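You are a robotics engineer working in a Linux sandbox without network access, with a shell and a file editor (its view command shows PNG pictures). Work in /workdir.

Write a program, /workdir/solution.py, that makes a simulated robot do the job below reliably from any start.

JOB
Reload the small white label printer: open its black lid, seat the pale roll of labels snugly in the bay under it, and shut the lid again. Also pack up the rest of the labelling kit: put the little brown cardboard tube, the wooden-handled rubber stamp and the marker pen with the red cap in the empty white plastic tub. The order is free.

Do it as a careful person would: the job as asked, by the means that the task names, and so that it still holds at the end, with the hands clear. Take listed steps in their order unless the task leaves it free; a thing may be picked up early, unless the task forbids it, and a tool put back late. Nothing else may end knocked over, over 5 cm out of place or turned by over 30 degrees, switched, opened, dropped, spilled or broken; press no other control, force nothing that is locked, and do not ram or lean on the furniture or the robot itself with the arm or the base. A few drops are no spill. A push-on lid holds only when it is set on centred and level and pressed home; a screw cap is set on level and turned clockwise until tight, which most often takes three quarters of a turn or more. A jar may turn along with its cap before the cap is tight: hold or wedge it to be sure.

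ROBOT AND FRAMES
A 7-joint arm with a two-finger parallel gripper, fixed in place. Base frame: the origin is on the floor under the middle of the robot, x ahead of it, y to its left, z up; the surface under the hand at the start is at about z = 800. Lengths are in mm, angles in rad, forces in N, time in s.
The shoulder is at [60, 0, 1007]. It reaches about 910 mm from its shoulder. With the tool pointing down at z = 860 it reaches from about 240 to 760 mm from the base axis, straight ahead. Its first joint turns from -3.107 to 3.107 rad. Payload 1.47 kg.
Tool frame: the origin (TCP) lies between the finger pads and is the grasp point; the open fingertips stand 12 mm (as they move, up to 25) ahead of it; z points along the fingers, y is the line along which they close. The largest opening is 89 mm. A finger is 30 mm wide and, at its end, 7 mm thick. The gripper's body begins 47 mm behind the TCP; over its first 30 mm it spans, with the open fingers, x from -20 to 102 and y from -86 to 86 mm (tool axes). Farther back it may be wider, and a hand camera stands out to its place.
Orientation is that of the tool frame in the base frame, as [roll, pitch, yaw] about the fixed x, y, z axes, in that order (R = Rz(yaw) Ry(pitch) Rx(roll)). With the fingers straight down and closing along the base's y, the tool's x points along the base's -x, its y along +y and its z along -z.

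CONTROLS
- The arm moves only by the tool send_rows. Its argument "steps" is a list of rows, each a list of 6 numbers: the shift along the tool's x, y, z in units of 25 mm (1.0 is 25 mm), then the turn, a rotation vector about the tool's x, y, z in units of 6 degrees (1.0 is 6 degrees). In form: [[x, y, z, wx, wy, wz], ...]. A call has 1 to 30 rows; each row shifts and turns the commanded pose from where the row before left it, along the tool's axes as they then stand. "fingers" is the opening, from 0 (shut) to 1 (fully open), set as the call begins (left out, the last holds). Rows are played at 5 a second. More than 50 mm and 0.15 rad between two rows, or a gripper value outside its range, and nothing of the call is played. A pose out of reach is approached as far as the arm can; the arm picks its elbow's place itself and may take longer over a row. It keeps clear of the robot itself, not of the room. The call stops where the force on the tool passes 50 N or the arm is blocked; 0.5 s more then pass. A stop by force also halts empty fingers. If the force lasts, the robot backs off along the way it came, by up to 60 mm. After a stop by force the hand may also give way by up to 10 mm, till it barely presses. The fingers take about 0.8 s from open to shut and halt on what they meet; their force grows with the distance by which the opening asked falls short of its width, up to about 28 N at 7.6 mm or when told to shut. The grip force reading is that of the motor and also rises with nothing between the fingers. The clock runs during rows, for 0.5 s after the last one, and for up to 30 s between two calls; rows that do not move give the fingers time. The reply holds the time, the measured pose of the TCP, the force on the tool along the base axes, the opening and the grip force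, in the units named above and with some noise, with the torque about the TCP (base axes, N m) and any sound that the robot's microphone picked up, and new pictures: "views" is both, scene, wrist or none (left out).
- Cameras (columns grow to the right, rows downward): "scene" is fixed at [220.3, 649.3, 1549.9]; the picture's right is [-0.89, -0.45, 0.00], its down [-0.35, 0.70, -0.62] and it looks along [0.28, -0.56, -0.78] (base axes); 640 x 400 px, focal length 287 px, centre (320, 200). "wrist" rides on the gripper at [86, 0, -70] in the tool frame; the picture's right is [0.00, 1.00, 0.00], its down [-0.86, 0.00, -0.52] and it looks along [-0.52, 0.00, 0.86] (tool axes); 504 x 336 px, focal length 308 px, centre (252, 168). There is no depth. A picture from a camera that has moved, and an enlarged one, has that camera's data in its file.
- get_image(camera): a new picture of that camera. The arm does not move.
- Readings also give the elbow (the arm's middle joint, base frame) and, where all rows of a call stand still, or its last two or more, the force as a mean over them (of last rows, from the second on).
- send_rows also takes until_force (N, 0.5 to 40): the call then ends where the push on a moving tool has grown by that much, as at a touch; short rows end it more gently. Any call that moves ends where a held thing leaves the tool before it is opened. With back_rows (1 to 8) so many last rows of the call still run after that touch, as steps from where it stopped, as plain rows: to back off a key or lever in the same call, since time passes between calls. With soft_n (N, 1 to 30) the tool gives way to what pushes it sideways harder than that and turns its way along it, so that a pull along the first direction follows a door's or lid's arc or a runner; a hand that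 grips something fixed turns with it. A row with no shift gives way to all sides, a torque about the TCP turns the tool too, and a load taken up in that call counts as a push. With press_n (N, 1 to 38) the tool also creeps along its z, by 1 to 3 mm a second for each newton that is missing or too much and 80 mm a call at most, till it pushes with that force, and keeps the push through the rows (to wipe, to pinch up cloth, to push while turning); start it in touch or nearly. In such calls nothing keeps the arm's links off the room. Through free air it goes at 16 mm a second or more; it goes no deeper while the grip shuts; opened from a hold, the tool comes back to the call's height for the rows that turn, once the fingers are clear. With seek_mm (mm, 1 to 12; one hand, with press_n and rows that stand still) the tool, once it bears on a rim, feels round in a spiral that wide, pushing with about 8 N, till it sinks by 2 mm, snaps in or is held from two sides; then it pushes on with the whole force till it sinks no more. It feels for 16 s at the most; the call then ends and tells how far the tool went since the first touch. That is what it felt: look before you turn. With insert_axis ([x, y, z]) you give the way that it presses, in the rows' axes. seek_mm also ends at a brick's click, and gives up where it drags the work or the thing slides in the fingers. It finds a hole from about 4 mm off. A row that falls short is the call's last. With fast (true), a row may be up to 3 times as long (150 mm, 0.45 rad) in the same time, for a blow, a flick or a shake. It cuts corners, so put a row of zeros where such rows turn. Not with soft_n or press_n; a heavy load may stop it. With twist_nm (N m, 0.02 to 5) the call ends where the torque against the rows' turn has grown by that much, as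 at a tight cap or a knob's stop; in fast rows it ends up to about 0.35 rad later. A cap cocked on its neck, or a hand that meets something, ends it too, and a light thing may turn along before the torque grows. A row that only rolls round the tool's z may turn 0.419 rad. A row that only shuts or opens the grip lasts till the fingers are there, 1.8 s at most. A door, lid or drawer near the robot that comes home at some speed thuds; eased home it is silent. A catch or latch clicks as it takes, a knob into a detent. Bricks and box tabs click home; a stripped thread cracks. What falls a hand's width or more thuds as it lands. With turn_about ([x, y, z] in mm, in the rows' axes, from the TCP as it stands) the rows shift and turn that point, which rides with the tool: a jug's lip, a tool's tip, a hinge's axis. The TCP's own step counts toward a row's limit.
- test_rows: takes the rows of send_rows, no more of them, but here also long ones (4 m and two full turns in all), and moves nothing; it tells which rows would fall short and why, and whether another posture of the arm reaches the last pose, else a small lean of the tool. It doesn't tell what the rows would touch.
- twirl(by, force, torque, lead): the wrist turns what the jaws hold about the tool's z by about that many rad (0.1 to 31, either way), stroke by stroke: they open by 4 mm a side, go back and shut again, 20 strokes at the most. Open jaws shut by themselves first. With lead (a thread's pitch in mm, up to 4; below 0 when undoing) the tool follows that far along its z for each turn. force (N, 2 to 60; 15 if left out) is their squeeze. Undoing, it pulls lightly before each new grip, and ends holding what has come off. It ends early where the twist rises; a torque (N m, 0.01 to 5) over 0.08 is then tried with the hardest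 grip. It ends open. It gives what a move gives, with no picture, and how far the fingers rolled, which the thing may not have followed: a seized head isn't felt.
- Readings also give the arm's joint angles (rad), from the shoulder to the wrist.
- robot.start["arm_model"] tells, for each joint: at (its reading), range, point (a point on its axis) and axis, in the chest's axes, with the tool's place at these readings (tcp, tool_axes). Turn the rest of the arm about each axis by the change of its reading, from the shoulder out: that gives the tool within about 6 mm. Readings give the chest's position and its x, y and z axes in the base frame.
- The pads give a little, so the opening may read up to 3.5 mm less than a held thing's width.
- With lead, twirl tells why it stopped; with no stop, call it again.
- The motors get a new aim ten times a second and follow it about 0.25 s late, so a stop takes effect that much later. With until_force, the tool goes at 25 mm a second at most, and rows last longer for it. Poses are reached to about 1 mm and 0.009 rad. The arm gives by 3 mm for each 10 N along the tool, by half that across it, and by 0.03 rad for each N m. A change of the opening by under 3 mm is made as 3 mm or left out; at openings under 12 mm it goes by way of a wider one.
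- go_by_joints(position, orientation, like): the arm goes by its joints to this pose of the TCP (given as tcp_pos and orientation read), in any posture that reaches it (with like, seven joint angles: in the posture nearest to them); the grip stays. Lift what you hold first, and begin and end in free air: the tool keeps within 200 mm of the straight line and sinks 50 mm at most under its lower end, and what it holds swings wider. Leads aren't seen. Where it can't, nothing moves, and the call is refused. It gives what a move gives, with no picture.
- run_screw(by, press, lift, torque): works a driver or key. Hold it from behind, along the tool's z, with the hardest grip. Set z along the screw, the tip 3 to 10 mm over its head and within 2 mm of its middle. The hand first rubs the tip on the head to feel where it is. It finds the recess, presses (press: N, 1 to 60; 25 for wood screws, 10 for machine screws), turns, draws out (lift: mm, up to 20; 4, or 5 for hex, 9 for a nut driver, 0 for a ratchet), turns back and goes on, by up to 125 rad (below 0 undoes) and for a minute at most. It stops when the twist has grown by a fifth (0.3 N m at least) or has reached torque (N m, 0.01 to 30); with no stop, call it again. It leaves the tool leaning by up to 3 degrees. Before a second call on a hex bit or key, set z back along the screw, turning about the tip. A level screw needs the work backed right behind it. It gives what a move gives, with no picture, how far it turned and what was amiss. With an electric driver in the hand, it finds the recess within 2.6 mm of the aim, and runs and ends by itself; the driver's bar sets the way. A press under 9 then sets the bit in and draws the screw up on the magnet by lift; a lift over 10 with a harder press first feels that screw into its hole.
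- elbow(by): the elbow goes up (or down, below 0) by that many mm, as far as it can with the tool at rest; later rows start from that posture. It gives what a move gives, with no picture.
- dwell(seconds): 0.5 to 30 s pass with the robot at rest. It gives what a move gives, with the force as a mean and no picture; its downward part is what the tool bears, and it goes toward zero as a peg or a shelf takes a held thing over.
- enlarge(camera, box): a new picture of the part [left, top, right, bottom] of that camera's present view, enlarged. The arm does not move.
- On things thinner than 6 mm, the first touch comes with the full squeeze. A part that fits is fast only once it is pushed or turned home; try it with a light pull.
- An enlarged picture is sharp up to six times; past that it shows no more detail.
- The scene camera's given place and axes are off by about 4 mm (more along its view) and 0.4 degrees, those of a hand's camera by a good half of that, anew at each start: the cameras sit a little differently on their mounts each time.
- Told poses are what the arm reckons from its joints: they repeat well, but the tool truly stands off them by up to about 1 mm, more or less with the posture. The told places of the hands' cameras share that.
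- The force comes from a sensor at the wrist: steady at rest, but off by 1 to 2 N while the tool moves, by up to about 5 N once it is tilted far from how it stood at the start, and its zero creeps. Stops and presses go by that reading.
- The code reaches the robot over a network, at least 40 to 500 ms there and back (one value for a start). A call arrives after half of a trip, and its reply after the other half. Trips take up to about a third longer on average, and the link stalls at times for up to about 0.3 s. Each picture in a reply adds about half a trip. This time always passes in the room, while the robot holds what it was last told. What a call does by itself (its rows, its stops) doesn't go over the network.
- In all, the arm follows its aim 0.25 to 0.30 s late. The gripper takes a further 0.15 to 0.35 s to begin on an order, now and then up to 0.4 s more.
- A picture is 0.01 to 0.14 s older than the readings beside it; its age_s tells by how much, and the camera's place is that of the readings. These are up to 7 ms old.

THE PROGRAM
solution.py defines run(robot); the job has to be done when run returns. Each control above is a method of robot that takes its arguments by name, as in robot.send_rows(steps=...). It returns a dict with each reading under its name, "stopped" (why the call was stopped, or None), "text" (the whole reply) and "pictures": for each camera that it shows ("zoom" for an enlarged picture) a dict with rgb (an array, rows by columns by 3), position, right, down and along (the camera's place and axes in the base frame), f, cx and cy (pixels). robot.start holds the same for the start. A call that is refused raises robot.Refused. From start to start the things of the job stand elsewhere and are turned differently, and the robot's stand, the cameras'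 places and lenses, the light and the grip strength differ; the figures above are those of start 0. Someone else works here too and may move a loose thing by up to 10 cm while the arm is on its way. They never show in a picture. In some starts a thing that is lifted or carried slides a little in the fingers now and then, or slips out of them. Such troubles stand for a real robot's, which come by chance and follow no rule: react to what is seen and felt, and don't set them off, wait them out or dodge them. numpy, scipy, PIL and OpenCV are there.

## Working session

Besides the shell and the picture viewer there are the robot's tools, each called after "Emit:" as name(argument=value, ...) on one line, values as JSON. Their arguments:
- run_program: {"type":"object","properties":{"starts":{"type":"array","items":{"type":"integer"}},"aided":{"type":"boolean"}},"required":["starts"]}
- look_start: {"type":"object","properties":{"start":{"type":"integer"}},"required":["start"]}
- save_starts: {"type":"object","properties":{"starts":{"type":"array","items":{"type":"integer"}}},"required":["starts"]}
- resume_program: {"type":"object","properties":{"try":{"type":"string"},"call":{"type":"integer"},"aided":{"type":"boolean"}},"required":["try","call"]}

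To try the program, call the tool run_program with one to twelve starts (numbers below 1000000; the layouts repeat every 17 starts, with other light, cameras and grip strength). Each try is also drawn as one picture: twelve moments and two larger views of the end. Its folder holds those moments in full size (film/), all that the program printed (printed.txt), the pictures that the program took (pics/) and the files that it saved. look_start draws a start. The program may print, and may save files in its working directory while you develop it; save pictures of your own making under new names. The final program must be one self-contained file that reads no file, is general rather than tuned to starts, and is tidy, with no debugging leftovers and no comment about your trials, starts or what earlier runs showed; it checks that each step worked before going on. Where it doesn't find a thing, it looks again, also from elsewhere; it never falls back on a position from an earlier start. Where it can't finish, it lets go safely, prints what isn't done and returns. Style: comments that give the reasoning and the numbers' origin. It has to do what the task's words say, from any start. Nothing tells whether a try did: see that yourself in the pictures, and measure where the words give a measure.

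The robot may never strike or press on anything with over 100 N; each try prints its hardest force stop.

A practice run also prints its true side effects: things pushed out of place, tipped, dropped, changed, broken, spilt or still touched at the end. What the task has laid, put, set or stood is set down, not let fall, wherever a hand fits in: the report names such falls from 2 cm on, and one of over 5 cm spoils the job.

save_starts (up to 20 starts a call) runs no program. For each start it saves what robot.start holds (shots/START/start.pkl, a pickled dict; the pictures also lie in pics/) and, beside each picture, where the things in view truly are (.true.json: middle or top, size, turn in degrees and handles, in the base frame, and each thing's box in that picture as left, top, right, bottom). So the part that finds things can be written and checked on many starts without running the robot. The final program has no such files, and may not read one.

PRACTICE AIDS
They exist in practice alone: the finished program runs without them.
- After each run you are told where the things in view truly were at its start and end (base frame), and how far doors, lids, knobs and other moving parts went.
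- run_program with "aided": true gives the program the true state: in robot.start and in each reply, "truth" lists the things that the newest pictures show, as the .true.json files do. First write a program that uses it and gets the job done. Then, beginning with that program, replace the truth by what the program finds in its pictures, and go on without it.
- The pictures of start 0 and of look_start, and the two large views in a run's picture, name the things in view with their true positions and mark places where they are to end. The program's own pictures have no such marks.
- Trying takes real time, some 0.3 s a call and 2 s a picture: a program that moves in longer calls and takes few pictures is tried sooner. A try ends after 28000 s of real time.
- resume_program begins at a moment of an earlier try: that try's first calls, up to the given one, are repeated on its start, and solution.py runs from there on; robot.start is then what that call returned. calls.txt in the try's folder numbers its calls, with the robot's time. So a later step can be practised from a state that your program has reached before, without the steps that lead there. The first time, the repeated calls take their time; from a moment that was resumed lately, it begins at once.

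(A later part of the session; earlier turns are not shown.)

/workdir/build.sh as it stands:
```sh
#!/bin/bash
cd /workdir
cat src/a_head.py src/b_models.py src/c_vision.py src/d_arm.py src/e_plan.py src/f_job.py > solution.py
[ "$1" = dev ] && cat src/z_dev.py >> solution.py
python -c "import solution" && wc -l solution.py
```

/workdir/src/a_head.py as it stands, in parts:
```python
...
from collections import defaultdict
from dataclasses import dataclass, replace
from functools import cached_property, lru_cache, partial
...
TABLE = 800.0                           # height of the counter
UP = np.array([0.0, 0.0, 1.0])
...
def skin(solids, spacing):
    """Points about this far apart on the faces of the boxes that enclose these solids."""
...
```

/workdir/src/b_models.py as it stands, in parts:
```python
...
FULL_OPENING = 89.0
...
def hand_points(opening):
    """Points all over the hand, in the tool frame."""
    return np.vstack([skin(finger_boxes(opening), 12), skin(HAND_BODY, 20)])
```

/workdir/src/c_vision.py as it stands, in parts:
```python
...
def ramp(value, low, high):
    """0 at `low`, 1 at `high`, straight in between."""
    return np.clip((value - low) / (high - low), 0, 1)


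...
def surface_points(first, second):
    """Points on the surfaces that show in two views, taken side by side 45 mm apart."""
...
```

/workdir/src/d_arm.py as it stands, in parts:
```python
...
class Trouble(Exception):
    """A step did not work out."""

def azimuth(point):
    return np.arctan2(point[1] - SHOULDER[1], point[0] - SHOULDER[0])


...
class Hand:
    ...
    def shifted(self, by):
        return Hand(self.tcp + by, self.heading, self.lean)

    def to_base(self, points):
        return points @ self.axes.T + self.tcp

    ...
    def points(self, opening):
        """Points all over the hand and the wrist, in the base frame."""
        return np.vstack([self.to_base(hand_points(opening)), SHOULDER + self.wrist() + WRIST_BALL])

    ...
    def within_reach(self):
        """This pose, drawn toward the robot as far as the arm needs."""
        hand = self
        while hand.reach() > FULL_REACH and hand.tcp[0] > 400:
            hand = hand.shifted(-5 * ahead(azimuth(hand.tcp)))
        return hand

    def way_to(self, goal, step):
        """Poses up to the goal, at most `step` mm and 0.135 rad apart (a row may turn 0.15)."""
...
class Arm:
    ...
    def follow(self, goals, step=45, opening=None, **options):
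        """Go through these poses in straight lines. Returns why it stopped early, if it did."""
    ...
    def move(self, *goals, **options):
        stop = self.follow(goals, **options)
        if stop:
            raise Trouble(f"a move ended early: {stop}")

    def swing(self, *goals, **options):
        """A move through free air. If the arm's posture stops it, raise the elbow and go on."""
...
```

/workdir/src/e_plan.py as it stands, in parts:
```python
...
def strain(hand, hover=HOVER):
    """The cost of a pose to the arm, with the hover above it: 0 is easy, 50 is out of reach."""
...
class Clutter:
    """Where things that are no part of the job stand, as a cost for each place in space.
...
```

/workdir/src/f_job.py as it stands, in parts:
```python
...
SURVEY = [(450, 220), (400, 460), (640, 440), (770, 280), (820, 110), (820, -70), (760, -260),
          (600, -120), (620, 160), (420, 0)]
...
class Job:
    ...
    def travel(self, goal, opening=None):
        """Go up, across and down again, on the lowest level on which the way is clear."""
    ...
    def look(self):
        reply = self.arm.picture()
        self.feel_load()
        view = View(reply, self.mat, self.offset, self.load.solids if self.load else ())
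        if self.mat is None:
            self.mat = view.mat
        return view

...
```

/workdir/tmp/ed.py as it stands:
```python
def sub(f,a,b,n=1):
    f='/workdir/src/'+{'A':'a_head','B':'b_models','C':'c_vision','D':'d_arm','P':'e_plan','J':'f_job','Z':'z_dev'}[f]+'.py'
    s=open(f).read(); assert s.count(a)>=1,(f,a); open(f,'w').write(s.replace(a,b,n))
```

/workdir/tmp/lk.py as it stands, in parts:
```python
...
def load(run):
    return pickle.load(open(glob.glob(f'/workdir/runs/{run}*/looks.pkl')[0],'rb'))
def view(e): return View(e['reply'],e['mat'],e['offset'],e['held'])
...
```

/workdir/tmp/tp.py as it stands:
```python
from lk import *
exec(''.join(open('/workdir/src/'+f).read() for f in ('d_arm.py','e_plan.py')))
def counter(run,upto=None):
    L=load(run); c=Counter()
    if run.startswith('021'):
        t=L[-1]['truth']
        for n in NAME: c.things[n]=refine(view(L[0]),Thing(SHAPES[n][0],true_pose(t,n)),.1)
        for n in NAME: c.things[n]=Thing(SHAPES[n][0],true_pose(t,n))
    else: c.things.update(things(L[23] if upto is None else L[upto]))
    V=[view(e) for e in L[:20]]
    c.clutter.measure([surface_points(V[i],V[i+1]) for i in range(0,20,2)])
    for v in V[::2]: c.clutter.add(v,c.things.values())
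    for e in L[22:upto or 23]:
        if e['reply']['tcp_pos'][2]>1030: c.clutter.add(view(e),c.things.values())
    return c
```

```bash
cd /workdir && cat src/f_job.py
```

```text
# --------------------------------------------------------------------------------------- job

KIT = ("pen", "tube", "stamp")          # the long pen needs the empty tub, the tall stamp is last
# A clear view of the right thing matches by over 0.8, look-alikes by 0.7 at most. Less will do
# for a thing that is where it was expected, and in the tub, where nothing else is red or brown.
SURE, LIKELY = 0.78, 0.35
SURE_OF_TUB = 0.6                       # fruit may hide a side of it; its look-alikes get 0.5
# Camera places (x, y). From 460 mm over the counter a picture spans 750 x 500 mm.
OVERVIEW, CLOSE_VIEW = 460.0, 350.0
# The far row looks back on the things, which shows how much room there is between them and the
# fruit behind them.
SURVEY = [(450, 220), (400, 460), (640, 440), (770, 280), (820, 110), (820, -70), (760, -260),
          (600, -120), (620, 160), (420, 0)]
WIDER_SURVEY = [(420, -200), (330, 150), (330, 330), (520, 560)]
ATTEMPTS = 8


class Lost(Trouble):
    """A thing is nowhere to be seen, so that trying again is of no use."""


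class Moved(Trouble):
    """A thing is seen in a new place, so that the step has to be planned again."""


@dataclass(eq=False)
class Load:
    """What the hand holds."""
    name: str
    shape: Shape
    grip: Grip
    origin: np.ndarray                  # where it was taken from
    solids: list                        # in the tool frame


class Job:
    def __init__(self, robot):
        self.arm, self.counter = Arm(robot), Counter()
        self.things = self.counter.things
        self.astray = {}                # things that have to be looked for, and near which point
        self.mat, self.offset = None, np.zeros(2)
        self.load = None
        self.seated = self.latched = False

    # Moving about

    def travel(self, goal, opening=None):
        """Go up, across and down again, on the lowest level on which the way is clear."""
        points = hand_points(round(max(opening or 0, self.arm.opening)))
        if self.load:
            points = np.vstack([points, skin(self.load.solids, 12)])
        for level in TABLE + np.array([50, 80, 110, 140, 175, 230]):
            ends = [hand.shifted(UP * max(level - hand.to_base(points)[:, 2].min(), 0))
                    for hand in (self.arm.hand, goal)]
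            ends = [hand.within_reach() for hand in ends]
            swept = np.array([hand.to_base(points) for hand in ends[0].way_to(ends[1], 20)])
            costs = self.counter.clutter.cost(swept)
            if (self.counter.gap(swept, self.things.values()).min() > 15
                    and costs.max() < 1 + min(max(costs[0], costs[-1]), 3)):
                break
        self.arm.swing(*ends, goal, opening=opening)

    def back_off(self):
        """After trouble: take stock of the fingers, and go up out of the way."""
        if not self.feel_load() and self.arm.reply["finger_force"] > 8:
            self.arm.grip(self.arm.opening + 2 * RELEASE)
        rise = TABLE + 130 - self.arm.hand.tcp[2]
        if rise > 0:
            self.arm.follow([self.arm.hand.shifted(UP * rise).within_reach()])
        if np.abs(self.arm.reply["joint angles"][4]) > 2.2:
            self.arm.unwind()

    # Looking

    def look(self):
        reply = self.arm.picture()
        self.feel_load()
        view = View(reply, self.mat, self.offset, self.load.solids if self.load else ())
        if self.mat is None:
            self.mat = view.mat
        return view

    def look_from(self, point, height=OVERVIEW, headings=np.radians([0, 45, -45, 90, -90])):
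        """A view straight down on a point, with the heading that is easiest on the arm."""
        camera = np.array([max(point[0], 330), point[1], TABLE + height])
        hands = [Hand.looking_down(camera, heading).within_reach() for heading in headings]
        self.travel(min(hands, key=lambda hand: strain(hand, 0) + abs(hand.heading)), FULL_OPENING)
        return self.look()

    def look_at(self, point):
        return self.look_from(point, CLOSE_VIEW)

    def spot(self, view, name, shapes, near=None):
        """The best match for a thing in a view: anywhere, or within 200 mm of a point."""
        def allowed(point):
            return (150 < point[0] < 950 and -400 < point[1] < 750
                    and (near is None or np.linalg.norm(point[:2] - near[:2]) < 200))

        # The other things are left out, so that none of them is taken for this one.
        view = view.without(self.counter.others(name, "tub", *self.astray))
        found = [thing for shape in shapes for thing in search(view, shape, allowed)]
        best = max(found, key=trust, default=None)
        if best and name != "tub" and self.counter.in_tub(best.pose[:3]):
            best = refine(view, Thing(best.shape, best.pose + [0, 0, TUB_FLOOR, 0]))
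        return best

    def accept(self, name, thing):
        """Take this match for the thing, if it is good enough."""
        if thing is None:
            return False
        self.report(name, thing)
        inside = name in KIT and self.counter.in_tub(thing.pose[:3])
        if trust(thing) < (LIKELY if inside else SURE_OF_TUB if name == "tub" else SURE):
            return False
        self.things[name] = thing
        self.astray.pop(name, None)
        return True

    def recheck(self, view, name, exactly=True):
        """Fit a known thing to a new view. If it should show there but doesn't, it is astray."""
        old = self.things[name]
        inside = self.counter.in_tub(old.pose[:3])
        clear = view.without(self.counter.others(name, "tub" if inside else name))
        unmoved = rated(clear, old, 4)
        if unmoved.seen < (0.25 if exactly else 0.6):
            return
        new = refine(clear, old, 3)
        self.report(name, new)
        if new.score < 0.7:             # shaded, or moved? Does another place match better?
            shapes = [old.shape] if name == "printer" else SHAPES[name]
            rivals = [refine(clear, old, 30), self.spot(view, name, shapes, old.pose)]
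            rival = max(filter(None, rivals), key=trust)
            if trust(rival) > trust(new) + 0.15:
                if not self.accept(name, rival):
                    self.astray[name] = old.pose[:3]
                return
        if new.score < LIKELY:
            self.astray[name] = old.pose[:3]
        elif new.seen > 0.8 or exactly and unmoved.score < 0.6 * new.score:
            self.things[name] = new     # else the last full view is the more exact one

    def review(self, view, name):
        """Fit this thing to a new view, and see that the others are still in their places."""
        self.recheck(view, name)
        if not self.load:               # a held thing creeps in the fingers: no time for that
            for other in set(self.things) - set(self.astray) - {name}:
                self.recheck(view, other, exactly=False)

    def report(self, name, new):
        pass

    def survey(self):
        """Look over the whole counter: find the things and map the clutter."""
        views, surfaces = [], []
        for place in SURVEY:
            views.append(self.look_from(place))
            hand = self.arm.hand
            aside = 45 * hand.axes[:, 1]
            self.arm.move(hand.shifted(aside if aside @ hand.tcp < 0 else -aside))
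            surfaces.append(surface_points(views[-1], self.look()))
        self.counter.clutter.measure(surfaces)
        for name, shapes in SHAPES.items():
            found = []
            for view in views:
                found += filter(None, [self.spot(view, name, shapes[:1])])
                if found and trust(found[-1]) > 0.9:
                    break
            best = max(found, key=trust, default=None)
            if not self.accept(name, best):
                self.astray[name] = best.pose[:3] if best else np.array([500.0, 200.0, TABLE])
        for view in views:
            self.counter.clutter.add(view, self.things.values())

    def find(self, name):
        """The thing as last fitted. If it is astray, look for it from more and more places."""
        if name not in self.astray:
            return self.things[name]
        if self.load:
            self.put_on_mat()
        x, y, _ = self.astray[name]
        places = sorted(SURVEY + WIDER_SURVEY, key=lambda at: np.hypot(at[0] - x, at[1] - y))
        for place in [(x, y)] + places:
            thing = self.spot(self.look_from(place), name, SHAPES[name])
            if thing and LIKELY < trust(thing) < 0.9:   # worth a closer look
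                thing = self.spot(self.look_at(thing.pose), name, SHAPES[name], thing.pose)
            if self.accept(name, thing):
                return thing
        raise Lost(f"the {name} is nowhere to be seen")

    def inspect(self, name):
        """Look straight down on a thing, which also shows best how much room there is round it."""
        view = self.look_at(self.find(name).pose)
        self.review(view, name)
        self.counter.clutter.add(view, self.things.values())
        return self.find(name)

    def confirm(self, name, planned):
        """Look again, and give the thing's pose now. It has to be about where it was planned for."""
        load = self.load
        view = self.look()
        if load is not self.load:
            raise Trouble(f"the {load.name} slipped out")
        self.review(view, name)
        now = self.things[name]
        if name in self.astray:
            raise Trouble(f"the {name} is not where it was")
        if (now.shape is not planned.shape or np.linalg.norm(now.pose[:3] - planned.pose[:3]) > 12
                or abs(wrap(now.pose[3] - planned.pose[3])) > 0.2):
            raise Moved(f"the {name} has been moved")
        return now.pose

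    def calibrate(self):
        """Measure how the camera sits on its mount.

        Seen from straight above with opposite headings, the printer seems displaced by the
        same amount in opposite directions.
        """
        printer = self.find("printer")
        fits = []
        for side in (1, -1):
            view = self.look_from(printer.pose, 300, [side * np.pi / 2])
            self.recheck(view, "printer")
            fits.append(self.find("printer").pose)
        half = (fits[0] - fits[1]) / 2
        if np.linalg.norm(half[:3]) > 8 or abs(half[3]) > 0.04:
            raise Trouble("the printer has moved between two pictures")
        self.offset += view.axes[:2] @ half[:3]
        self.things["printer"].pose += half

    # Taking and setting down

    def feel_load(self):
        """Whether the fingers still have their load. The pads give by up to 3.5 mm."""
        if self.load and abs(self.arm.opening - self.load.grip.width) > 4.5:
            self.astray[self.load.name] = self.arm.hand.tcp
            self.load = None
        return self.load is not None

    def take(self, name, grip):
        thing = self.things[name]
        self.counter.failed.append((name, grip.hand(thing.pose)))      # till it has worked
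        self.travel(grip.hand(thing.pose).shifted(UP * HOVER), grip.opening())
        self.arm.move(grip.hand(self.confirm(name, thing)).shifted(UP * 40))
        pose = self.confirm(name, thing)
        hand = grip.hand(pose)
        self.astray[name] = pose[:3]    # should the fingers push it or miss it
        self.arm.move(hand, until_force=5)
        if abs(self.arm.grip(grip.width - 8) - grip.width) > 4.5:
            self.arm.grip(grip.opening())
            raise Trouble(f"the fingers missed the {name}")
        solids = [hand.to_tool(solid) for solid in self.things.pop(name).solids()]
        self.load = Load(name, thing.shape, grip, pose[:3], solids)
        self.arm.move(hand.shifted(UP * 30))
        if not self.feel_load():
            raise Trouble(f"the {name} stayed behind")
        self.counter.failed.pop()

    def set_down(self, hand, early):
        """Lower the load till it touches, which may be `early` mm above this pose, and let go."""
        name = self.load.name
        self.counter.failed.append((name, hand))        # till it has worked
        touched = (self.arm.follow([hand.shifted(UP * 12)], step=5, until_force=4)
                   or self.arm.follow([hand.shifted(UP * -12)], step=2, until_force=3))
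        if not self.feel_load():
            raise Trouble(f"the {name} slipped out")
        print(name, "touch", round(self.arm.hand.tcp[2] - hand.tcp[2], 1))
        if not touched or self.arm.hand.tcp[2] - hand.tcp[2] > early:
            raise Trouble(f"the {name} did not touch down where it should")
        self.counter.failed.pop()
        # Where the hand is tilted sideways, the lower finger sinks as it opens.
        self.arm.move(self.arm.hand.shifted(UP * (1 + RELEASE * abs(hand.axes[2, 1]))))
        self.arm.grip(self.arm.opening + 2 * RELEASE)
        self.load = None
        self.astray[name] = hand.tcp
        self.arm.move(self.arm.hand.shifted(UP * HOVER).within_reach())

    def put_on_mat(self):
        """Put the load down on a bare place near where it came from."""
        load = self.load
        spots = self.counter.spots_on_mat(load.name, load.origin)
        _, _, hand = self.counter.best_place(load.name, load.shape, load.grip, spots)
        self.travel(hand.shifted(UP * 50))
        self.set_down(hand, 25)

    # The kit

    def is_packed(self, name):
        self.find("tub")
        return self.counter.in_tub(self.find(name).pose[:3])

    def pack(self, name):
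        if not self.load:
            if self.is_packed(name):
                return
            self.inspect(name)
            self.find("tub")
            self.take(name, self.counter.packing_grip(name))
        load, tub = self.load, self.things["tub"]
        spots = self.counter.spots_in_tub(name, load.shape)
        _, pose, hand = self.counter.best_place(name, load.shape, load.grip, spots)
        self.travel(hand.shifted(UP * HOVER))
        self.arm.move(hand.shifted(self.confirm("tub", tub)[:3] - tub.pose[:3] + UP * 65))
        shift = self.confirm("tub", tub)[:3] - tub.pose[:3]
        self.set_down(hand.shifted(shift), 20)
        self.things[name] = Thing(load.shape, pose + np.append(shift, 0))
        del self.astray[name]
        self.inspect("tub")
        if not self.is_packed(name):
            raise Trouble(f"the {name} is not in the tub")

    # The printer

    @staticmethod
    def over(pose, x, z, opening=0.0, lean=0.0):
        """The hand in line with the printer, its fingertips at (x, 0, z) in the printer's frame."""
        axes = tool_axes(pose[3], ahead(pose[3]) * lean)
        return Hand.with_tips(to_base(pose, [x, 0, z]), axes, opening)

    def see_lid(self):
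        """Look straight down on the printer: the lid's state, and whether the bay holds the roll.

        The farther the lid is open, the more of the bay's white rim shows. The floor of the
        empty bay lies in shadow, while the roll's top is bright.
        """
        for _ in range(3):
            pose = self.find("printer").pose
            view = self.look_at(to_base(pose, BAY))
            printer = max((refine(view, Thing(shape, pose)) for shape in SHAPES["printer"]),
                          key=trust)
            self.report("printer", printer)
            if trust(printer) > 0.65:
                rim, middle = (view.share(view.match["pale"], to_base(printer.pose, points))
                               for points in (BAY_SIDES, BAY_MIDDLE))
                print("rim", round(rim, 2), "middle", round(middle, 2))
                shape = PRINTER_SHUT if rim < 0.15 else PRINTER_AJAR if rim < 0.85 else PRINTER_OPEN
                self.things["printer"] = replace(printer, shape=shape)
                return shape, shape is PRINTER_OPEN and middle > 0.6
            self.astray["printer"] = pose[:3]
        raise Trouble("the printer cannot be made out")

    def open_lid(self):
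        """Swing the lid half open by its tab, then push it on to its stop.

        The wrist cannot follow the whole swing, but friction holds the lid at any angle.
        """
        printer = self.things["printer"]

        def on_tab(pose, lean, angle=0.0):
            axes = turn(UP * pose[3]) @ turn([0, angle, 0]) @ tool_axes(0.0, ahead(0) * lean)
            return Hand.with_tips(to_base(pose, swung(TAB - 2 * UP, angle)), axes, TAB_WIDTH)

        # Leaning outward at first keeps the wrist within reach at the end of the swing.
        lean = min(np.radians([18, 24, 30]), key=lambda lean: lean + max(
            on_tab(printer.pose, lean, LID_AJAR).reach() - EASY_REACH, 0))
        self.travel(on_tab(printer.pose, lean).shifted(UP * HOVER), TAB_WIDTH + 20)
        self.arm.move(on_tab(self.confirm("printer", printer), lean).shifted(UP * 45))
        pose = self.confirm("printer", printer)
        self.arm.move(on_tab(pose, lean), until_force=5)
        if abs(self.arm.grip(0) - TAB_WIDTH) > 4.5:
            raise Trouble("the fingers missed the lid's tab")
        self.things["printer"] = Thing(PRINTER_OPEN, pose)      # the most that it may take up
        self.arm.move(*(on_tab(pose, lean, angle) for angle in np.linspace(0, LID_AJAR, 19)[1:]))
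        self.arm.grip(TAB_WIDTH + 22)
        self.arm.move(self.arm.hand.shifted(-30 * self.arm.hand.axes[:, 2]))
        # The shut fingers push 55 mm above the hinge, till their front is 10 mm past it.
        self.arm.move(self.over(pose, 12, 175), opening=0)
        self.arm.move(self.over(pose, 12, 130))
        self.arm.move(self.over(pose, HINGE[0] - 5, 130), step=5)
        self.arm.move(self.over(pose, 50, 130))

    def take_roll(self):
        """Take the roll by its ends. If they cannot be got at, first lay it somewhere better."""
        roll = self.inspect("roll")
        choices = GRIPS[roll.shape] + (SEATING_GRIPS if roll.shape is ROLL else [])
        grip = next(iter(self.counter.grip_costs("roll", choices)))
        self.take("roll", grip)
        if grip not in SEATING_GRIPS:
            if roll.shape is ROLL_ON_END:
                self.load.shape, self.load.grip = ROLL, ROLL_LAID_OVER
            self.put_on_mat()
            raise Moved("the roll had to be laid elsewhere first")

    def put_roll_in(self):
        """Lower the roll into the bay till the fingertips stand on its rim, and let go."""
        printer = self.things["printer"]
        # 3 mm toward the front keeps the camera off the lid.
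        on_rim = self.over(printer.pose, BAY[0] - 3, BAY_RIM, ROLL_LENGTH)
        above = on_rim.shifted(UP * (2 * ROLL_RADIUS - ROLL_DEPTH + 18))
        # From over the bay the roll would hide the printer, so the last look is from beside it.
        side = np.sign(to_own(printer.pose, self.arm.hand.tcp)[1])
        self.travel(above.shifted(100 * side * ahead(printer.pose[3] + np.pi / 2)))
        self.confirm("printer", printer)
        self.arm.move(above, step=25)
        self.set_down(on_rim, 5)

    def feel_roll(self):
        """Whether the roll lies on the bay's floor. The shut fingers feel for its top."""
        pose = self.things["printer"].pose
        lean = np.radians(12)           # so that the camera clears the lid
        top = self.over(pose, BAY[0], BAY[2] + 2 * ROLL_RADIUS, lean=lean)
        self.travel(top.shifted(UP * 60), 0)
        self.arm.move(top.shifted(UP * 30))
        touched = self.arm.follow([top.shifted(UP * -10)], step=3, until_force=4)
        height = self.arm.hand.tcp[2] - top.tcp[2]
        print("roll top", bool(touched), round(height, 1))
        self.arm.move(self.arm.hand.shifted(UP * HOVER))
        return bool(touched) and height < 6

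    def shut_lid(self):
        """Wipe the lid shut with the near edge of the fingertips, the tab passing between them."""
        printer = self.things["printer"]
        opening = TAB_WIDTH + 14

        def on_lid(pose, angle):        # that edge is 15 mm from the middle of the fingers
            x, _, z = swung([HINGE[0] - 60, 0, LID_TOP], angle)
            return self.over(pose, x + 15, z, opening)

        def behind(pose, height):       # the open lid's top edge leans 23 mm past the hinge
            return self.over(pose, HINGE[0] + 23 + 8 + 15, height, opening)

        self.travel(behind(printer.pose, 185), opening)
        pose = self.confirm("printer", printer)
        self.arm.move(behind(pose, 135), until_force=5)
        self.arm.move(*(on_lid(pose, angle) for angle in np.radians(np.arange(90, 9, -5))), step=6)
        self.arm.move(self.arm.hand.shifted(UP * 35))
        self.things["printer"] = Thing(PRINTER_SHUT, pose)

    def latch_lid(self):
        """Press the lid home by the top of its tab, harder and harder till its catch clicks."""
        printer = self.things["printer"]
        self.travel(self.over(printer.pose, TAB[0], TAB_TOP + 45), 0)
        home = self.over(self.confirm("printer", printer), TAB[0], TAB_TOP)
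        clicks = self.arm.clicks
        self.arm.move(home.shifted(UP * 20))
        touched = self.arm.follow([home.shifted(UP * -6)], step=2, until_force=4)
        for force in (10, 20, 36):
            if touched and self.arm.clicks == clicks:
                self.arm.press(force)
        height = self.arm.hand.tcp[2] - home.tcp[2]
        print("tab top", round(height, 1), self.arm.clicks - clicks)
        self.arm.follow([home.shifted(UP * 70)])        # falls short by what the arm gave
        # A lid that only rests on its catch has its tab nearly 4 mm higher.
        if not touched or self.arm.clicks == clicks and height > 1.5:
            raise Trouble("the lid's catch did not take")

    def reload(self):
        """Do whatever the printer needs next, till it is shut with the roll in its bay."""
        for _ in range(8):
            if self.load:
                self.put_roll_in()
            lid, filled = self.see_lid()
            if self.seated and lid is PRINTER_SHUT:
                if self.latched:
                    return
                self.latch_lid()
                self.latched = True
            elif self.seated or lid is PRINTER_AJAR:
                self.shut_lid()
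            elif lid is PRINTER_SHUT:
                self.open_lid()
            elif not filled:
                self.take_roll()
            elif self.feel_roll():
                self.seated = True
            else:
                raise Trouble("the roll is jammed in the bay")
        raise Trouble("the printer is not ready yet")

    def attempt(self, step):
        """Try a step till it works. Every step begins from what is seen and held at the time."""
        for _ in range(ATTEMPTS):
            try:
                step()
                return True
            except (Trouble, self.arm.robot.Refused) as trouble:
                print(f"{self.arm.reply['time_s']:.0f} s: {str(trouble)[:70]}")
                self.recover(keep_load=isinstance(trouble, Moved))
                if isinstance(trouble, Lost):
                    break
        self.recover(keep_load=False)
        return False

    def recover(self, keep_load):
        """Get clear. A load that met with trouble may sit askew, so it is put down."""
        for _ in range(3):
            try:
                self.back_off()
                if self.load and not keep_load:
                    self.put_on_mat()
                return
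            except (Trouble, self.arm.robot.Refused) as trouble:
                print(f"{self.arm.reply['time_s']:.0f} s: {str(trouble)[:70]}")


def run(robot):
    job = Job(robot)
    look_into_tub = partial(job.inspect, "tub")
    steps = {f"the {name} is not in the tub": partial(job.pack, name) for name in KIT}
    steps["the printer is not reloaded and shut"] = job.reload
    for step in (job.survey, job.calibrate, look_into_tub, *steps.values(), look_into_tub):
        job.attempt(step)
    # Each step first looks whether it is done, so a second round both checks and makes good.
    undone = [what for what, step in steps.items() if not job.attempt(step)]
    print("Not done: " + "; ".join(undone) if undone else "Done.")
```

```bash
cd /workdir && cat src/z_dev.py; cat tmp/ed.py; cat tmp/mont.py; cat tmp/hm.py; cat tmp/tp2.py; ls; ls runs 2>/dev/null | tail -30
```

```text
# ---- development hook
import pickle as _pk, time as _time
_NAME={'printer':'label printer','tub':'empty white tub','roll':'label roll','pen':'marker pen','stamp':'rubber stamp','tube':'spent roll core'}
np.set_printoptions(suppress=True)
_KNOWN={'stopped', 'text', 'time_s', 'tcp_pos', 'orientation', 'contact_force', 'wrist_torque', 'width', 'finger_force', 'joint angles', 'elbow', 'chest position', 'chest axes', 'pictures', 'arm_model','truth','mean force',"joints allow a turn about the tool's z of"}
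_LOG=[]; _TRUTH={}; _F=None
def _log(*a): print(*a,file=_F); _F.flush()
_note=Arm.note
def _note2(self,reply):
    for t in reply.get('truth',[]) or []: _TRUTH[t['name']]=t
    r=_note(self,reply)
    _log(f"t{reply['time_s']:.1f} tcp{np.round(self.hand.tcp,1)} h{np.degrees(self.hand.heading):.0f} l{np.degrees(self.hand.lean[:2]).round()} F{reply['contact_force']} w{reply['width']} g{reply['finger_force']} q{np.round(reply['joint angles'],1)} {(reply['stopped'] or '')[:60]}", *[f'{k}={v}' for k,v in reply.items() if k not in _KNOWN])
    return r
Arm.note=_note2
_look=Job.look
def _look2(self):
    v=_look(self)
    r=dict(self.arm.reply); r['pictures']={'wrist':r['pictures']['wrist']}
    _LOG.append(dict(reply=r,truth=dict(_TRUTH),mat=self.mat,offset=self.offset.copy(),held=self.load.solids if self.load else (),load=self.load and self.load.name,
        things={n:([i for i,s in enumerate(SHAPES[n]) if s is t.shape] or [0])[0:1]+list(t.pose) for n,t in self.things.items()}))
    _log(f'LOOK {len(_LOG)-1} mat {v.mat.round(2)}', self.load and (self.load.name,_TRUTH.get(_NAME[self.load.name])) and 'in hand '+str(self.arm.hand.to_tool(np.array(_TRUTH[_NAME[self.load.name]]['centre'])).round(1)) or '')
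    return v
Job.look=_look2
def _report(self,name,new):
    t=_TRUTH.get(_NAME[name]); e=''
    if t:
        e=f"err {new.pose[0]-t['centre'][0]:.1f} {new.pose[1]-t['centre'][1]:.1f} {np.degrees(wrap(new.pose[3]-np.radians(t['yaw']+(90 if name=='printer' else 0)),new.shape.period)):.1f}"
    _log(f"   FIT {name} {[i for i,s in enumerate(SHAPES[name]) if s is new.shape]} {new.score:.2f} seen {new.seen:.2f} {new.pose.round(1)} {e}")
Job.report=_report
_run=run
def run(robot):
    global _F
    _F=open('log.txt','w')
    try: _run(robot)
    finally:
        _pk.dump(_LOG,open('looks.pkl','wb'))
import os as _os
if _os.path.exists('/workdir/tmp/SURVEY_ONLY') or 'SURVEY_ONLY' in globals():
    def _run(robot):
        job=Job(robot)
        for step in (job.survey,job.calibrate,*[partial(job.inspect,n) for n in ('tub','pen','tube','stamp','roll')]): job.attempt(step)
        job.look()
def sub(f,a,b,n=1):
    f='/workdir/src/'+{'A':'a_head','B':'b_models','C':'c_vision','D':'d_arm','P':'e_plan','J':'f_job','Z':'z_dev'}[f]+'.py'
    s=open(f).read(); assert s.count(a)>=1,(f,a); open(f,'w').write(s.replace(a,b,n))
import sys
from lk import *
# usage: mont.py run:i,j run:k ...   [-o overlay]
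over='-o' in sys.argv
ims=[]
for a in sys.argv[1:]:
    if a.startswith('-'): continue
    run,idx=a.split(':'); L=load(run)
    for i in map(int,idx.split(',')):
        e=L[i]; im=e['reply']['pictures']['wrist']['rgb'][...,::-1].copy()
        if over:
            v=view(e)
            for th in things(L[min(i+1,len(L)-1)]).values(): draw(im,v,th,(0,0,255))
        cv2.putText(im,f'{run[-2:]}:{i}',(5,20),0,.6,(0,255,255),2); ims.append(im)
while len(ims)%3: ims.append(ims[0]*0)
cv2.imwrite('/workdir/tmp/a.png',np.vstack([np.hstack(ims[i:i+3]) for i in range(0,len(ims),3)]))
from tp import *
ims=[]
for run in sys.argv[1:]:
    c=counter(run); K=c.clutter
    b=(K.costs>=2*crowding(-4-3)); H=(b*np.arange(1,13)).max(2)*25
    col=cv2.applyColorMap(np.uint8(ramp(H,0,280)*255),cv2.COLORMAP_TURBO); col[H==0]=0
    im=cv2.resize(col[::-1,::-1],None,fx=2.5,fy=2.5,interpolation=0)
    def px(p): return np.c_[(K.CELLS[1]-.5-(p[:,1]-K.CORNER[1])/4)*2.5,(K.CELLS[0]-.5-(p[:,0]-K.CORNER[0])/4)*2.5].astype(np.int32)
    for th in c.things.values():
        for so in th.solids(): cv2.polylines(im,[cv2.convexHull(px(so))],True,(255,255,255),1)
    for t in load(run)[19]['truth'].values():
        if t['name'] in ('avocado','dark cucumber','lime'): cv2.circle(im,tuple(map(int,px(np.array([t['centre']]))[0])),int(min(t['size'])/2/4*2.5),(255,0,255),1)
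    cv2.putText(im,run[-2:],(5,20),0,.6,(0,255,255),2); ims.append(im)
while len(ims)%2: ims.append(ims[0]*0)
cv2.imwrite('/workdir/tmp/b.png',np.vstack([np.hstack(ims[i:i+2]) for i in range(0,len(ims),2)]))
from tp import *
ims=[]
for run in sys.argv[1:] or [f.split('/')[-1] for f in sorted(glob.glob('/workdir/runs/017_*'))]:
    c=counter(run)
    K=c.clutter
    blocked=K.costs>=2*crowding(-4-3)
    P=K.CORNER+np.argwhere(blocked[...,:6])*K.CELL
    tub=c.things['tub']
    print(run[-2:],'tub',tub.pose.round(1))
    im=np.zeros((400,500,3),np.uint8)
    def px(p): return np.c_[250-(p[:,1]-tub.pose[1])*1.5,220-(p[:,0]-tub.pose[0])*1.5].astype(np.int32)
    A=K.CORNER+np.argwhere(blocked)*K.CELL
    for q,p in zip(px(A[np.argsort(A[:,2])]),A[np.argsort(A[:,2])]):
        if p[2]>=875: cv2.rectangle(im,tuple(map(int,q-3)),tuple(map(int,q+3)),(int(60+(p[2]-875)*1.2),)*3,-1)
    for n,col in zip(('pen','tube','stamp'),[(255,100,0),(0,255,0),(0,255,255)]):
        t0=time.time(); g=c.packing_grip(n); th=c.things[n]; h=g.hand(th.pose)
        pc=c.grip_costs(n,[g])[g]; t1=time.time()
        cost,pose,hp=c.best_place(n,th.shape,g,c.spots_in_tub(n,th.shape))
        pts=hp.points(g.width+10)
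        low=pts[pts[:,2]<925]; near=P[(np.abs(P[:,:2]-tub.pose[:2]).max(1)<250)&(P[:,2]>=875)&(P[:,2]<=900)]
        from scipy.spatial import cKDTree
        d=cKDTree(near[:,:2]).query(low[:,:2])[0].min() if len(near) else 99
        packed=[t for t in c.others(n,'tub') if c.in_tub(t.pose[:3])]
        body=to_base(pose,skin([p for _,p in th.shape.parts],6))
        print(f'  {n} w{g.width:.0f} x{g.point[0]:.0f} l{np.degrees(g.lean):.0f} h{np.degrees(h.heading):.0f} c{pc:.0f} | {cost:.0f} h{np.degrees(hp.heading):.0f}',np.degrees(hp.lean).round()[:2],f'wall{c.gap(pts[None],[tub])[0]:.0f} fruit{d:.0f} cl{K.cost(pts[None])[0]:.0f} body{c.gap(body[None],packed)[0]:.0f} hand{c.gap(pts[None],packed)[0]:.0f} {t1-t0:.0f}+{time.time()-t1:.1f}s')
        c.things[n]=Thing(th.shape,pose)
        for so in c.things[n].solids(): cv2.polylines(im,[cv2.convexHull(px(so))],True,col,2)
        for q in px(low): cv2.circle(im,tuple(map(int,q)),1,col,-1)
    cv2.polylines(im,[cv2.convexHull(px(tub.solids()[0]))],True,(0,0,255),1); cv2.putText(im,run[-2:],(5,20),0,.6,(0,255,255),2)
    ims.append(im)
while len(ims)%3: ims.append(ims[0]*0)
cv2.imwrite('/workdir/tmp/a.png',np.vstack([np.hstack(ims[i:i+3]) for i in range(0,len(ims),3)]))
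build.sh
pics
runs
shots
solution.py
src
start0
tmp
012_start20
013_start20
014_start17
014_start18
014_start21
015_start0
016_start22
017_start17
017_start19
017_start21
017_start23
017_start26
017_start27
017_start28
017_start29
018_start17
018_start19
018_start21
018_start23
019_start34
019_start36
019_start38
019_start40
019_start44
020_start19
020_start38
020_start40
021_start29
021_start36
021_start40
```

```bash
cd /workdir/tmp && cat tp.py lk.py; ls ../runs/021_start36; cat ../runs/020_start38/printed.txt; grep -c . ../runs/020_start38/calls.txt; tail -2 ../runs/020_start38/calls.txt
```

```text
from lk import *
exec(''.join(open('/workdir/src/'+f).read() for f in ('d_arm.py','e_plan.py')))
def counter(run,upto=None):
    L=load(run); c=Counter()
    if run.startswith('021'):
        t=L[-1]['truth']
        for n in NAME: c.things[n]=refine(view(L[0]),Thing(SHAPES[n][0],true_pose(t,n)),.1)
        for n in NAME: c.things[n]=Thing(SHAPES[n][0],true_pose(t,n))
    else: c.things.update(things(L[23] if upto is None else L[upto]))
    V=[view(e) for e in L[:20]]
    c.clutter.measure([surface_points(V[i],V[i+1]) for i in range(0,20,2)])
    for v in V[::2]: c.clutter.add(v,c.things.values())
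    for e in L[22:upto or 23]:
        if e['reply']['tcp_pos'][2]>1030: c.clutter.add(view(e),c.things.values())
    return c
import sys,pickle,glob
sys.path.insert(0,'/workdir/tmp')
from tv import *
def load(run):
    return pickle.load(open(glob.glob(f'/workdir/runs/{run}*/looks.pkl')[0],'rb'))
def view(e): return View(e['reply'],e['mat'],e['offset'],e['held'])
def things(e): return {n:Thing(SHAPES[n][v[0]],np.array(v[1:])) for n,v in e['things'].items()}
if __name__=='__main__':
    L=load(sys.argv[1]); idx=[int(x) for x in sys.argv[2].split(',')]; over=len(sys.argv)<4 or sys.argv[3]!='n'
    ims=[]
    for i in idx:
        e=L[i]; im=e['reply']['pictures']['wrist']['rgb'][...,::-1].copy(); v=view(e)
        if over:
            for th in things(L[min(i+1,len(L)-1)]).values(): draw(im,v,th,(0,0,255))
        cv2.putText(im,str(i),(5,20),0,.7,(0,255,255),2); ims.append(im)
    while len(ims)%3: ims.append(ims[0]*0)
    cv2.imwrite('/workdir/tmp/a.png',np.vstack([np.hstack(ims[i:i+3]) for i in range(0,len(ims),3)]))
calls.txt
film
film.png
log.txt
looks.pkl
pics
printed.txt
solution.py
pen touch -0.6
tube touch 17.3
stamp touch -0.7
rim 0.0 middle 0.16
rim 0.99 middle 0.03
roll touch -0.0
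rim 0.98 middle 0.97
roll top True 1.0
rim 0.99 middle 0.97
rim 0.0 middle 0.19
tab top 1.6 0
pressed 10 -1.8 1
tab top -2.1
rim 0.0 middle 0.15
rim 0.0 middle 0.15
Done.
151
150 313.2 s send_rows
151 314.0 s send_rows
```

```bash
cd /workdir && ./build.sh dev && cd tmp && python hm.py 021_start40 021_start36 021_start29
```

```text
1523 solution.py
```

View /workdir/tmp/b.png

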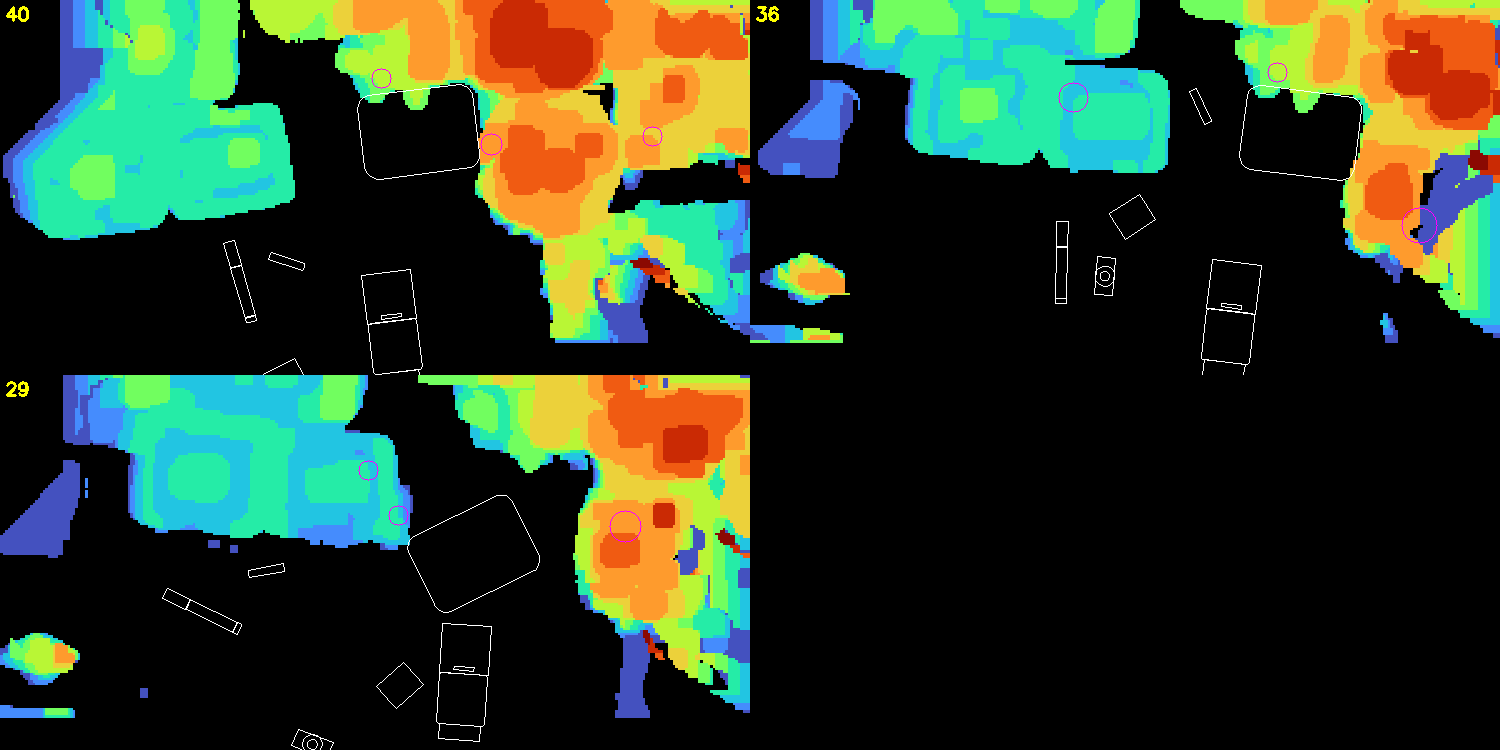

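```bash
cd /workdir/tmp && cat > hr.py <<'E'
from tp import *
run=sys.argv[1]
L=load(run); V=[view(e) for e in L[:20]]; K=Clutter()
ims=[]
for i in range(0,20,2):
    P=surface_points(V[i],V[i+1]); P=P[np.argsort(P[:,2])]
    H=np.full(K.CELLS[:2],np.nan); c=np.round((P-K.CORNER)/K.CELL).astype(int)[:,:2]
    ins=((c>=0)&(c<K.CELLS[:2])).all(1); H[tuple(c[ins].T)]=P[ins,2]-TABLE
    col=cv2.applyColorMap(np.uint8(ramp(np.nan_to_num(H),-20,280)*255),cv2.COLORMAP_TURBO); col[np.isnan(H)]=0; col[H<-20]=255
    im=cv2.resize(col[::-1,::-1],None,fx=1.6,fy=1.6,interpolation=0); cv2.putText(im,str(SURVEY[i//2]) if 'SURVEY' in globals() else str(i),(5,20),0,.6,(0,255,255),2); ims.append(im)
while len(ims)%3: ims.append(ims[0]*0)
cv2.imwrite('/workdir/tmp/b.png',np.vstack([np.hstack(ims[i:i+3]) for i in range(0,len(ims),3)]))
E
python hr.py 021_start36
```

```text
(no output)
```

View /workdir/tmp/b.png

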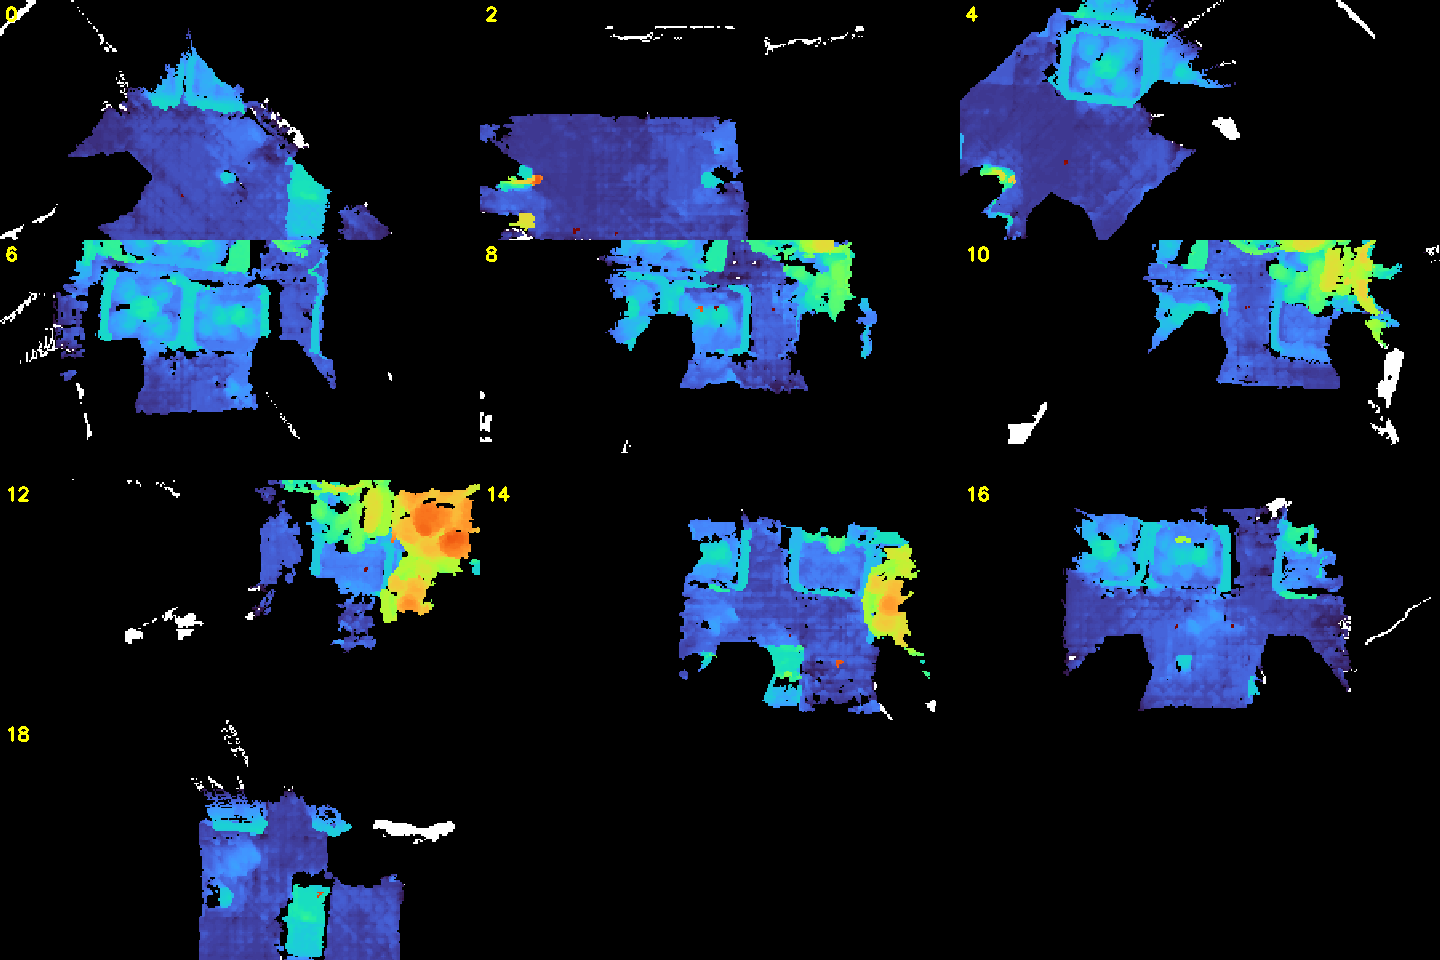

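```bash
cd /workdir/tmp && python - <<'E'
from ed import sub
sub('P','''            inside = ((cells >= 0) & (cells < self.CELLS[:2])).all(1)
''','''            inside = ((cells >= 0) & (cells < self.CELLS[:2])).all(1) & (points[:, 2] > TABLE - 20)
''')
sub('P','''        tops = ndimage.median_filter(np.ma.median(heights, axis=0).filled(0), 3)
        unmeasured = ndimage.minimum_filter(heights.mask.all(0), 7)
        self.tops = np.where(unmeasured, self.tops, ndimage.maximum_filter(tops, 7) + 20)
''','''        tops = ndimage.median_filter(np.ma.median(heights, axis=0).filled(-np.inf), 3)
        nearby = ndimage.maximum_filter(tops, 7)
        self.tops = np.where(np.isfinite(nearby), np.maximum(nearby, 0) + 20, self.tops)
''')
E
python hm.py 021_start40 021_start36 021_start29
```

```text
(no output)
```

View /workdir/tmp/b.png

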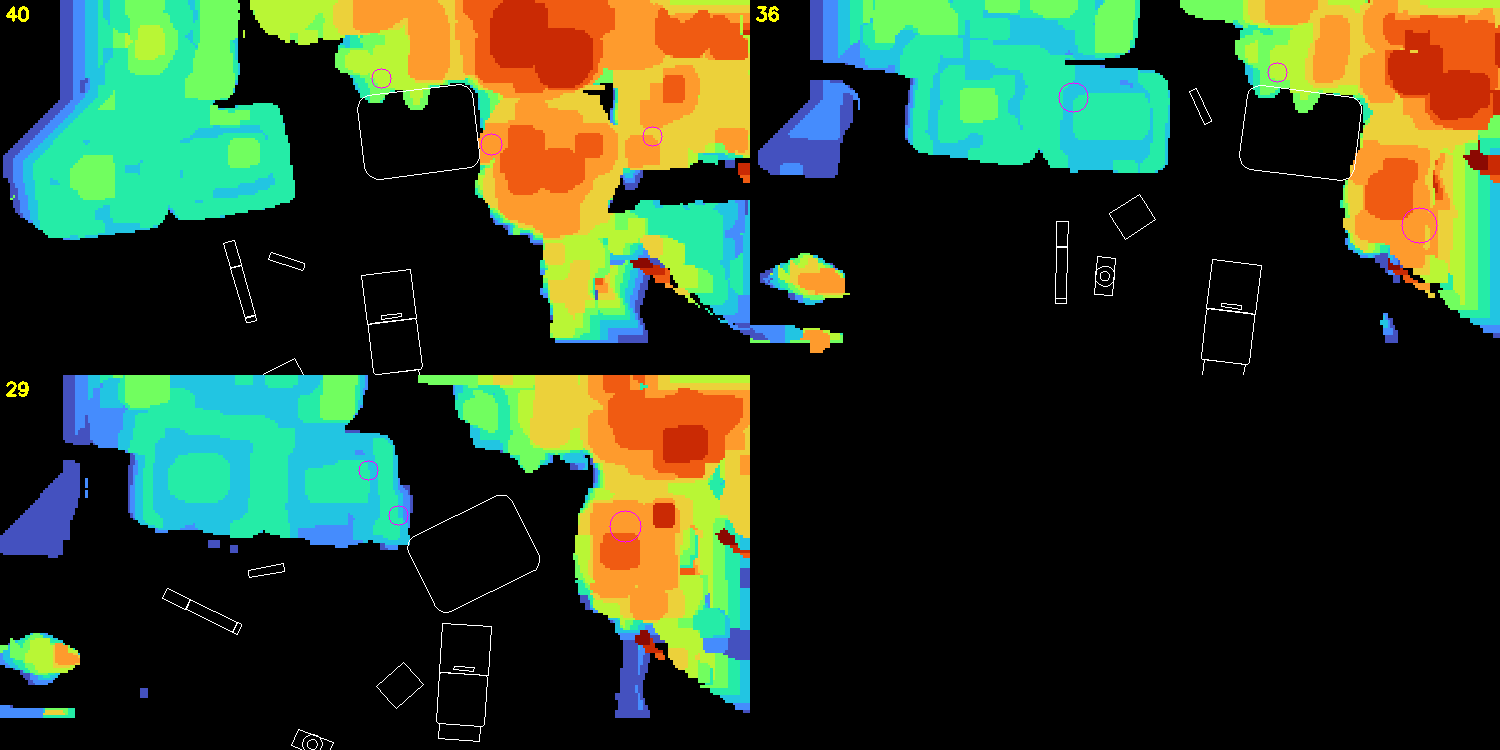

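```bash
cd /workdir/tmp && python - <<'E'
from ed import sub
sub('J','''        points = hand_points(round(max(opening or 0, self.arm.opening)))
        if self.load:
            points = np.vstack([points, skin(self.load.solids, 12)])
        for level in TABLE + np.array([50, 80, 110, 140, 175, 230]):
            ends = [hand.shifted(UP * max(level - hand.to_base(points)[:, 2].min(), 0))
                    for hand in (self.arm.hand, goal)]
            ends = [hand.within_reach() for hand in ends]
            swept = np.array([hand.to_base(points) for hand in ends[0].way_to(ends[1], 20)])
''','''        widest = round(max(opening or 0, self.arm.opening))
        held = skin(self.load.solids, 12) if self.load else np.zeros((0, 3))

        def points(hand):
            return np.vstack([hand.points(widest), hand.to_base(held)])

        for level in TABLE + np.array([50, 80, 110, 140, 175, 215, 260]):
            ends = [hand.shifted(UP * max(level - points(hand)[:, 2].min(), 0)).within_reach()
                    for hand in (self.arm.hand, goal)]
            swept = np.array([points(hand) for hand in ends[0].way_to(ends[1], 20)])
''')
sub('D','''def azimuth(point):''','''class FellShort(Trouble):
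    """The arm did not get all the way, though the hand met nothing."""


def azimuth(point):''')
sub('D','''        if stop:
            raise Trouble(f"a move ended early: {stop}")

    def grip(''','''        if stop:
            raise (Trouble if "force" in stop else FellShort)(f"a move ended early: {stop}")

    def grip(''')
sub('J','''        self.travel(min(hands, key=lambda hand: strain(hand, 0) + abs(hand.heading)), FULL_OPENING)
        return self.look()
''','''        easiest = min(hands, key=lambda hand: strain(hand, 0) + abs(hand.heading))
        with suppress(FellShort):       # a view from near by serves as well
            self.travel(easiest, FULL_OPENING)
        return self.look()
''')
sub('J','''            self.arm.move(hand.shifted(aside if aside @ hand.tcp < 0 else -aside))
            surfaces.append(surface_points(views[-1], self.look()))
''','''            if not self.arm.follow([hand.shifted(aside if aside @ hand.tcp < 0 else -aside)]):
                surfaces.append(surface_points(views[-1], self.look()))
''')
sub('A','from dataclasses','from contextlib import suppress\nfrom dataclasses')
E
cd .. && ./build.sh dev
```

```text
1532 solution.py
```

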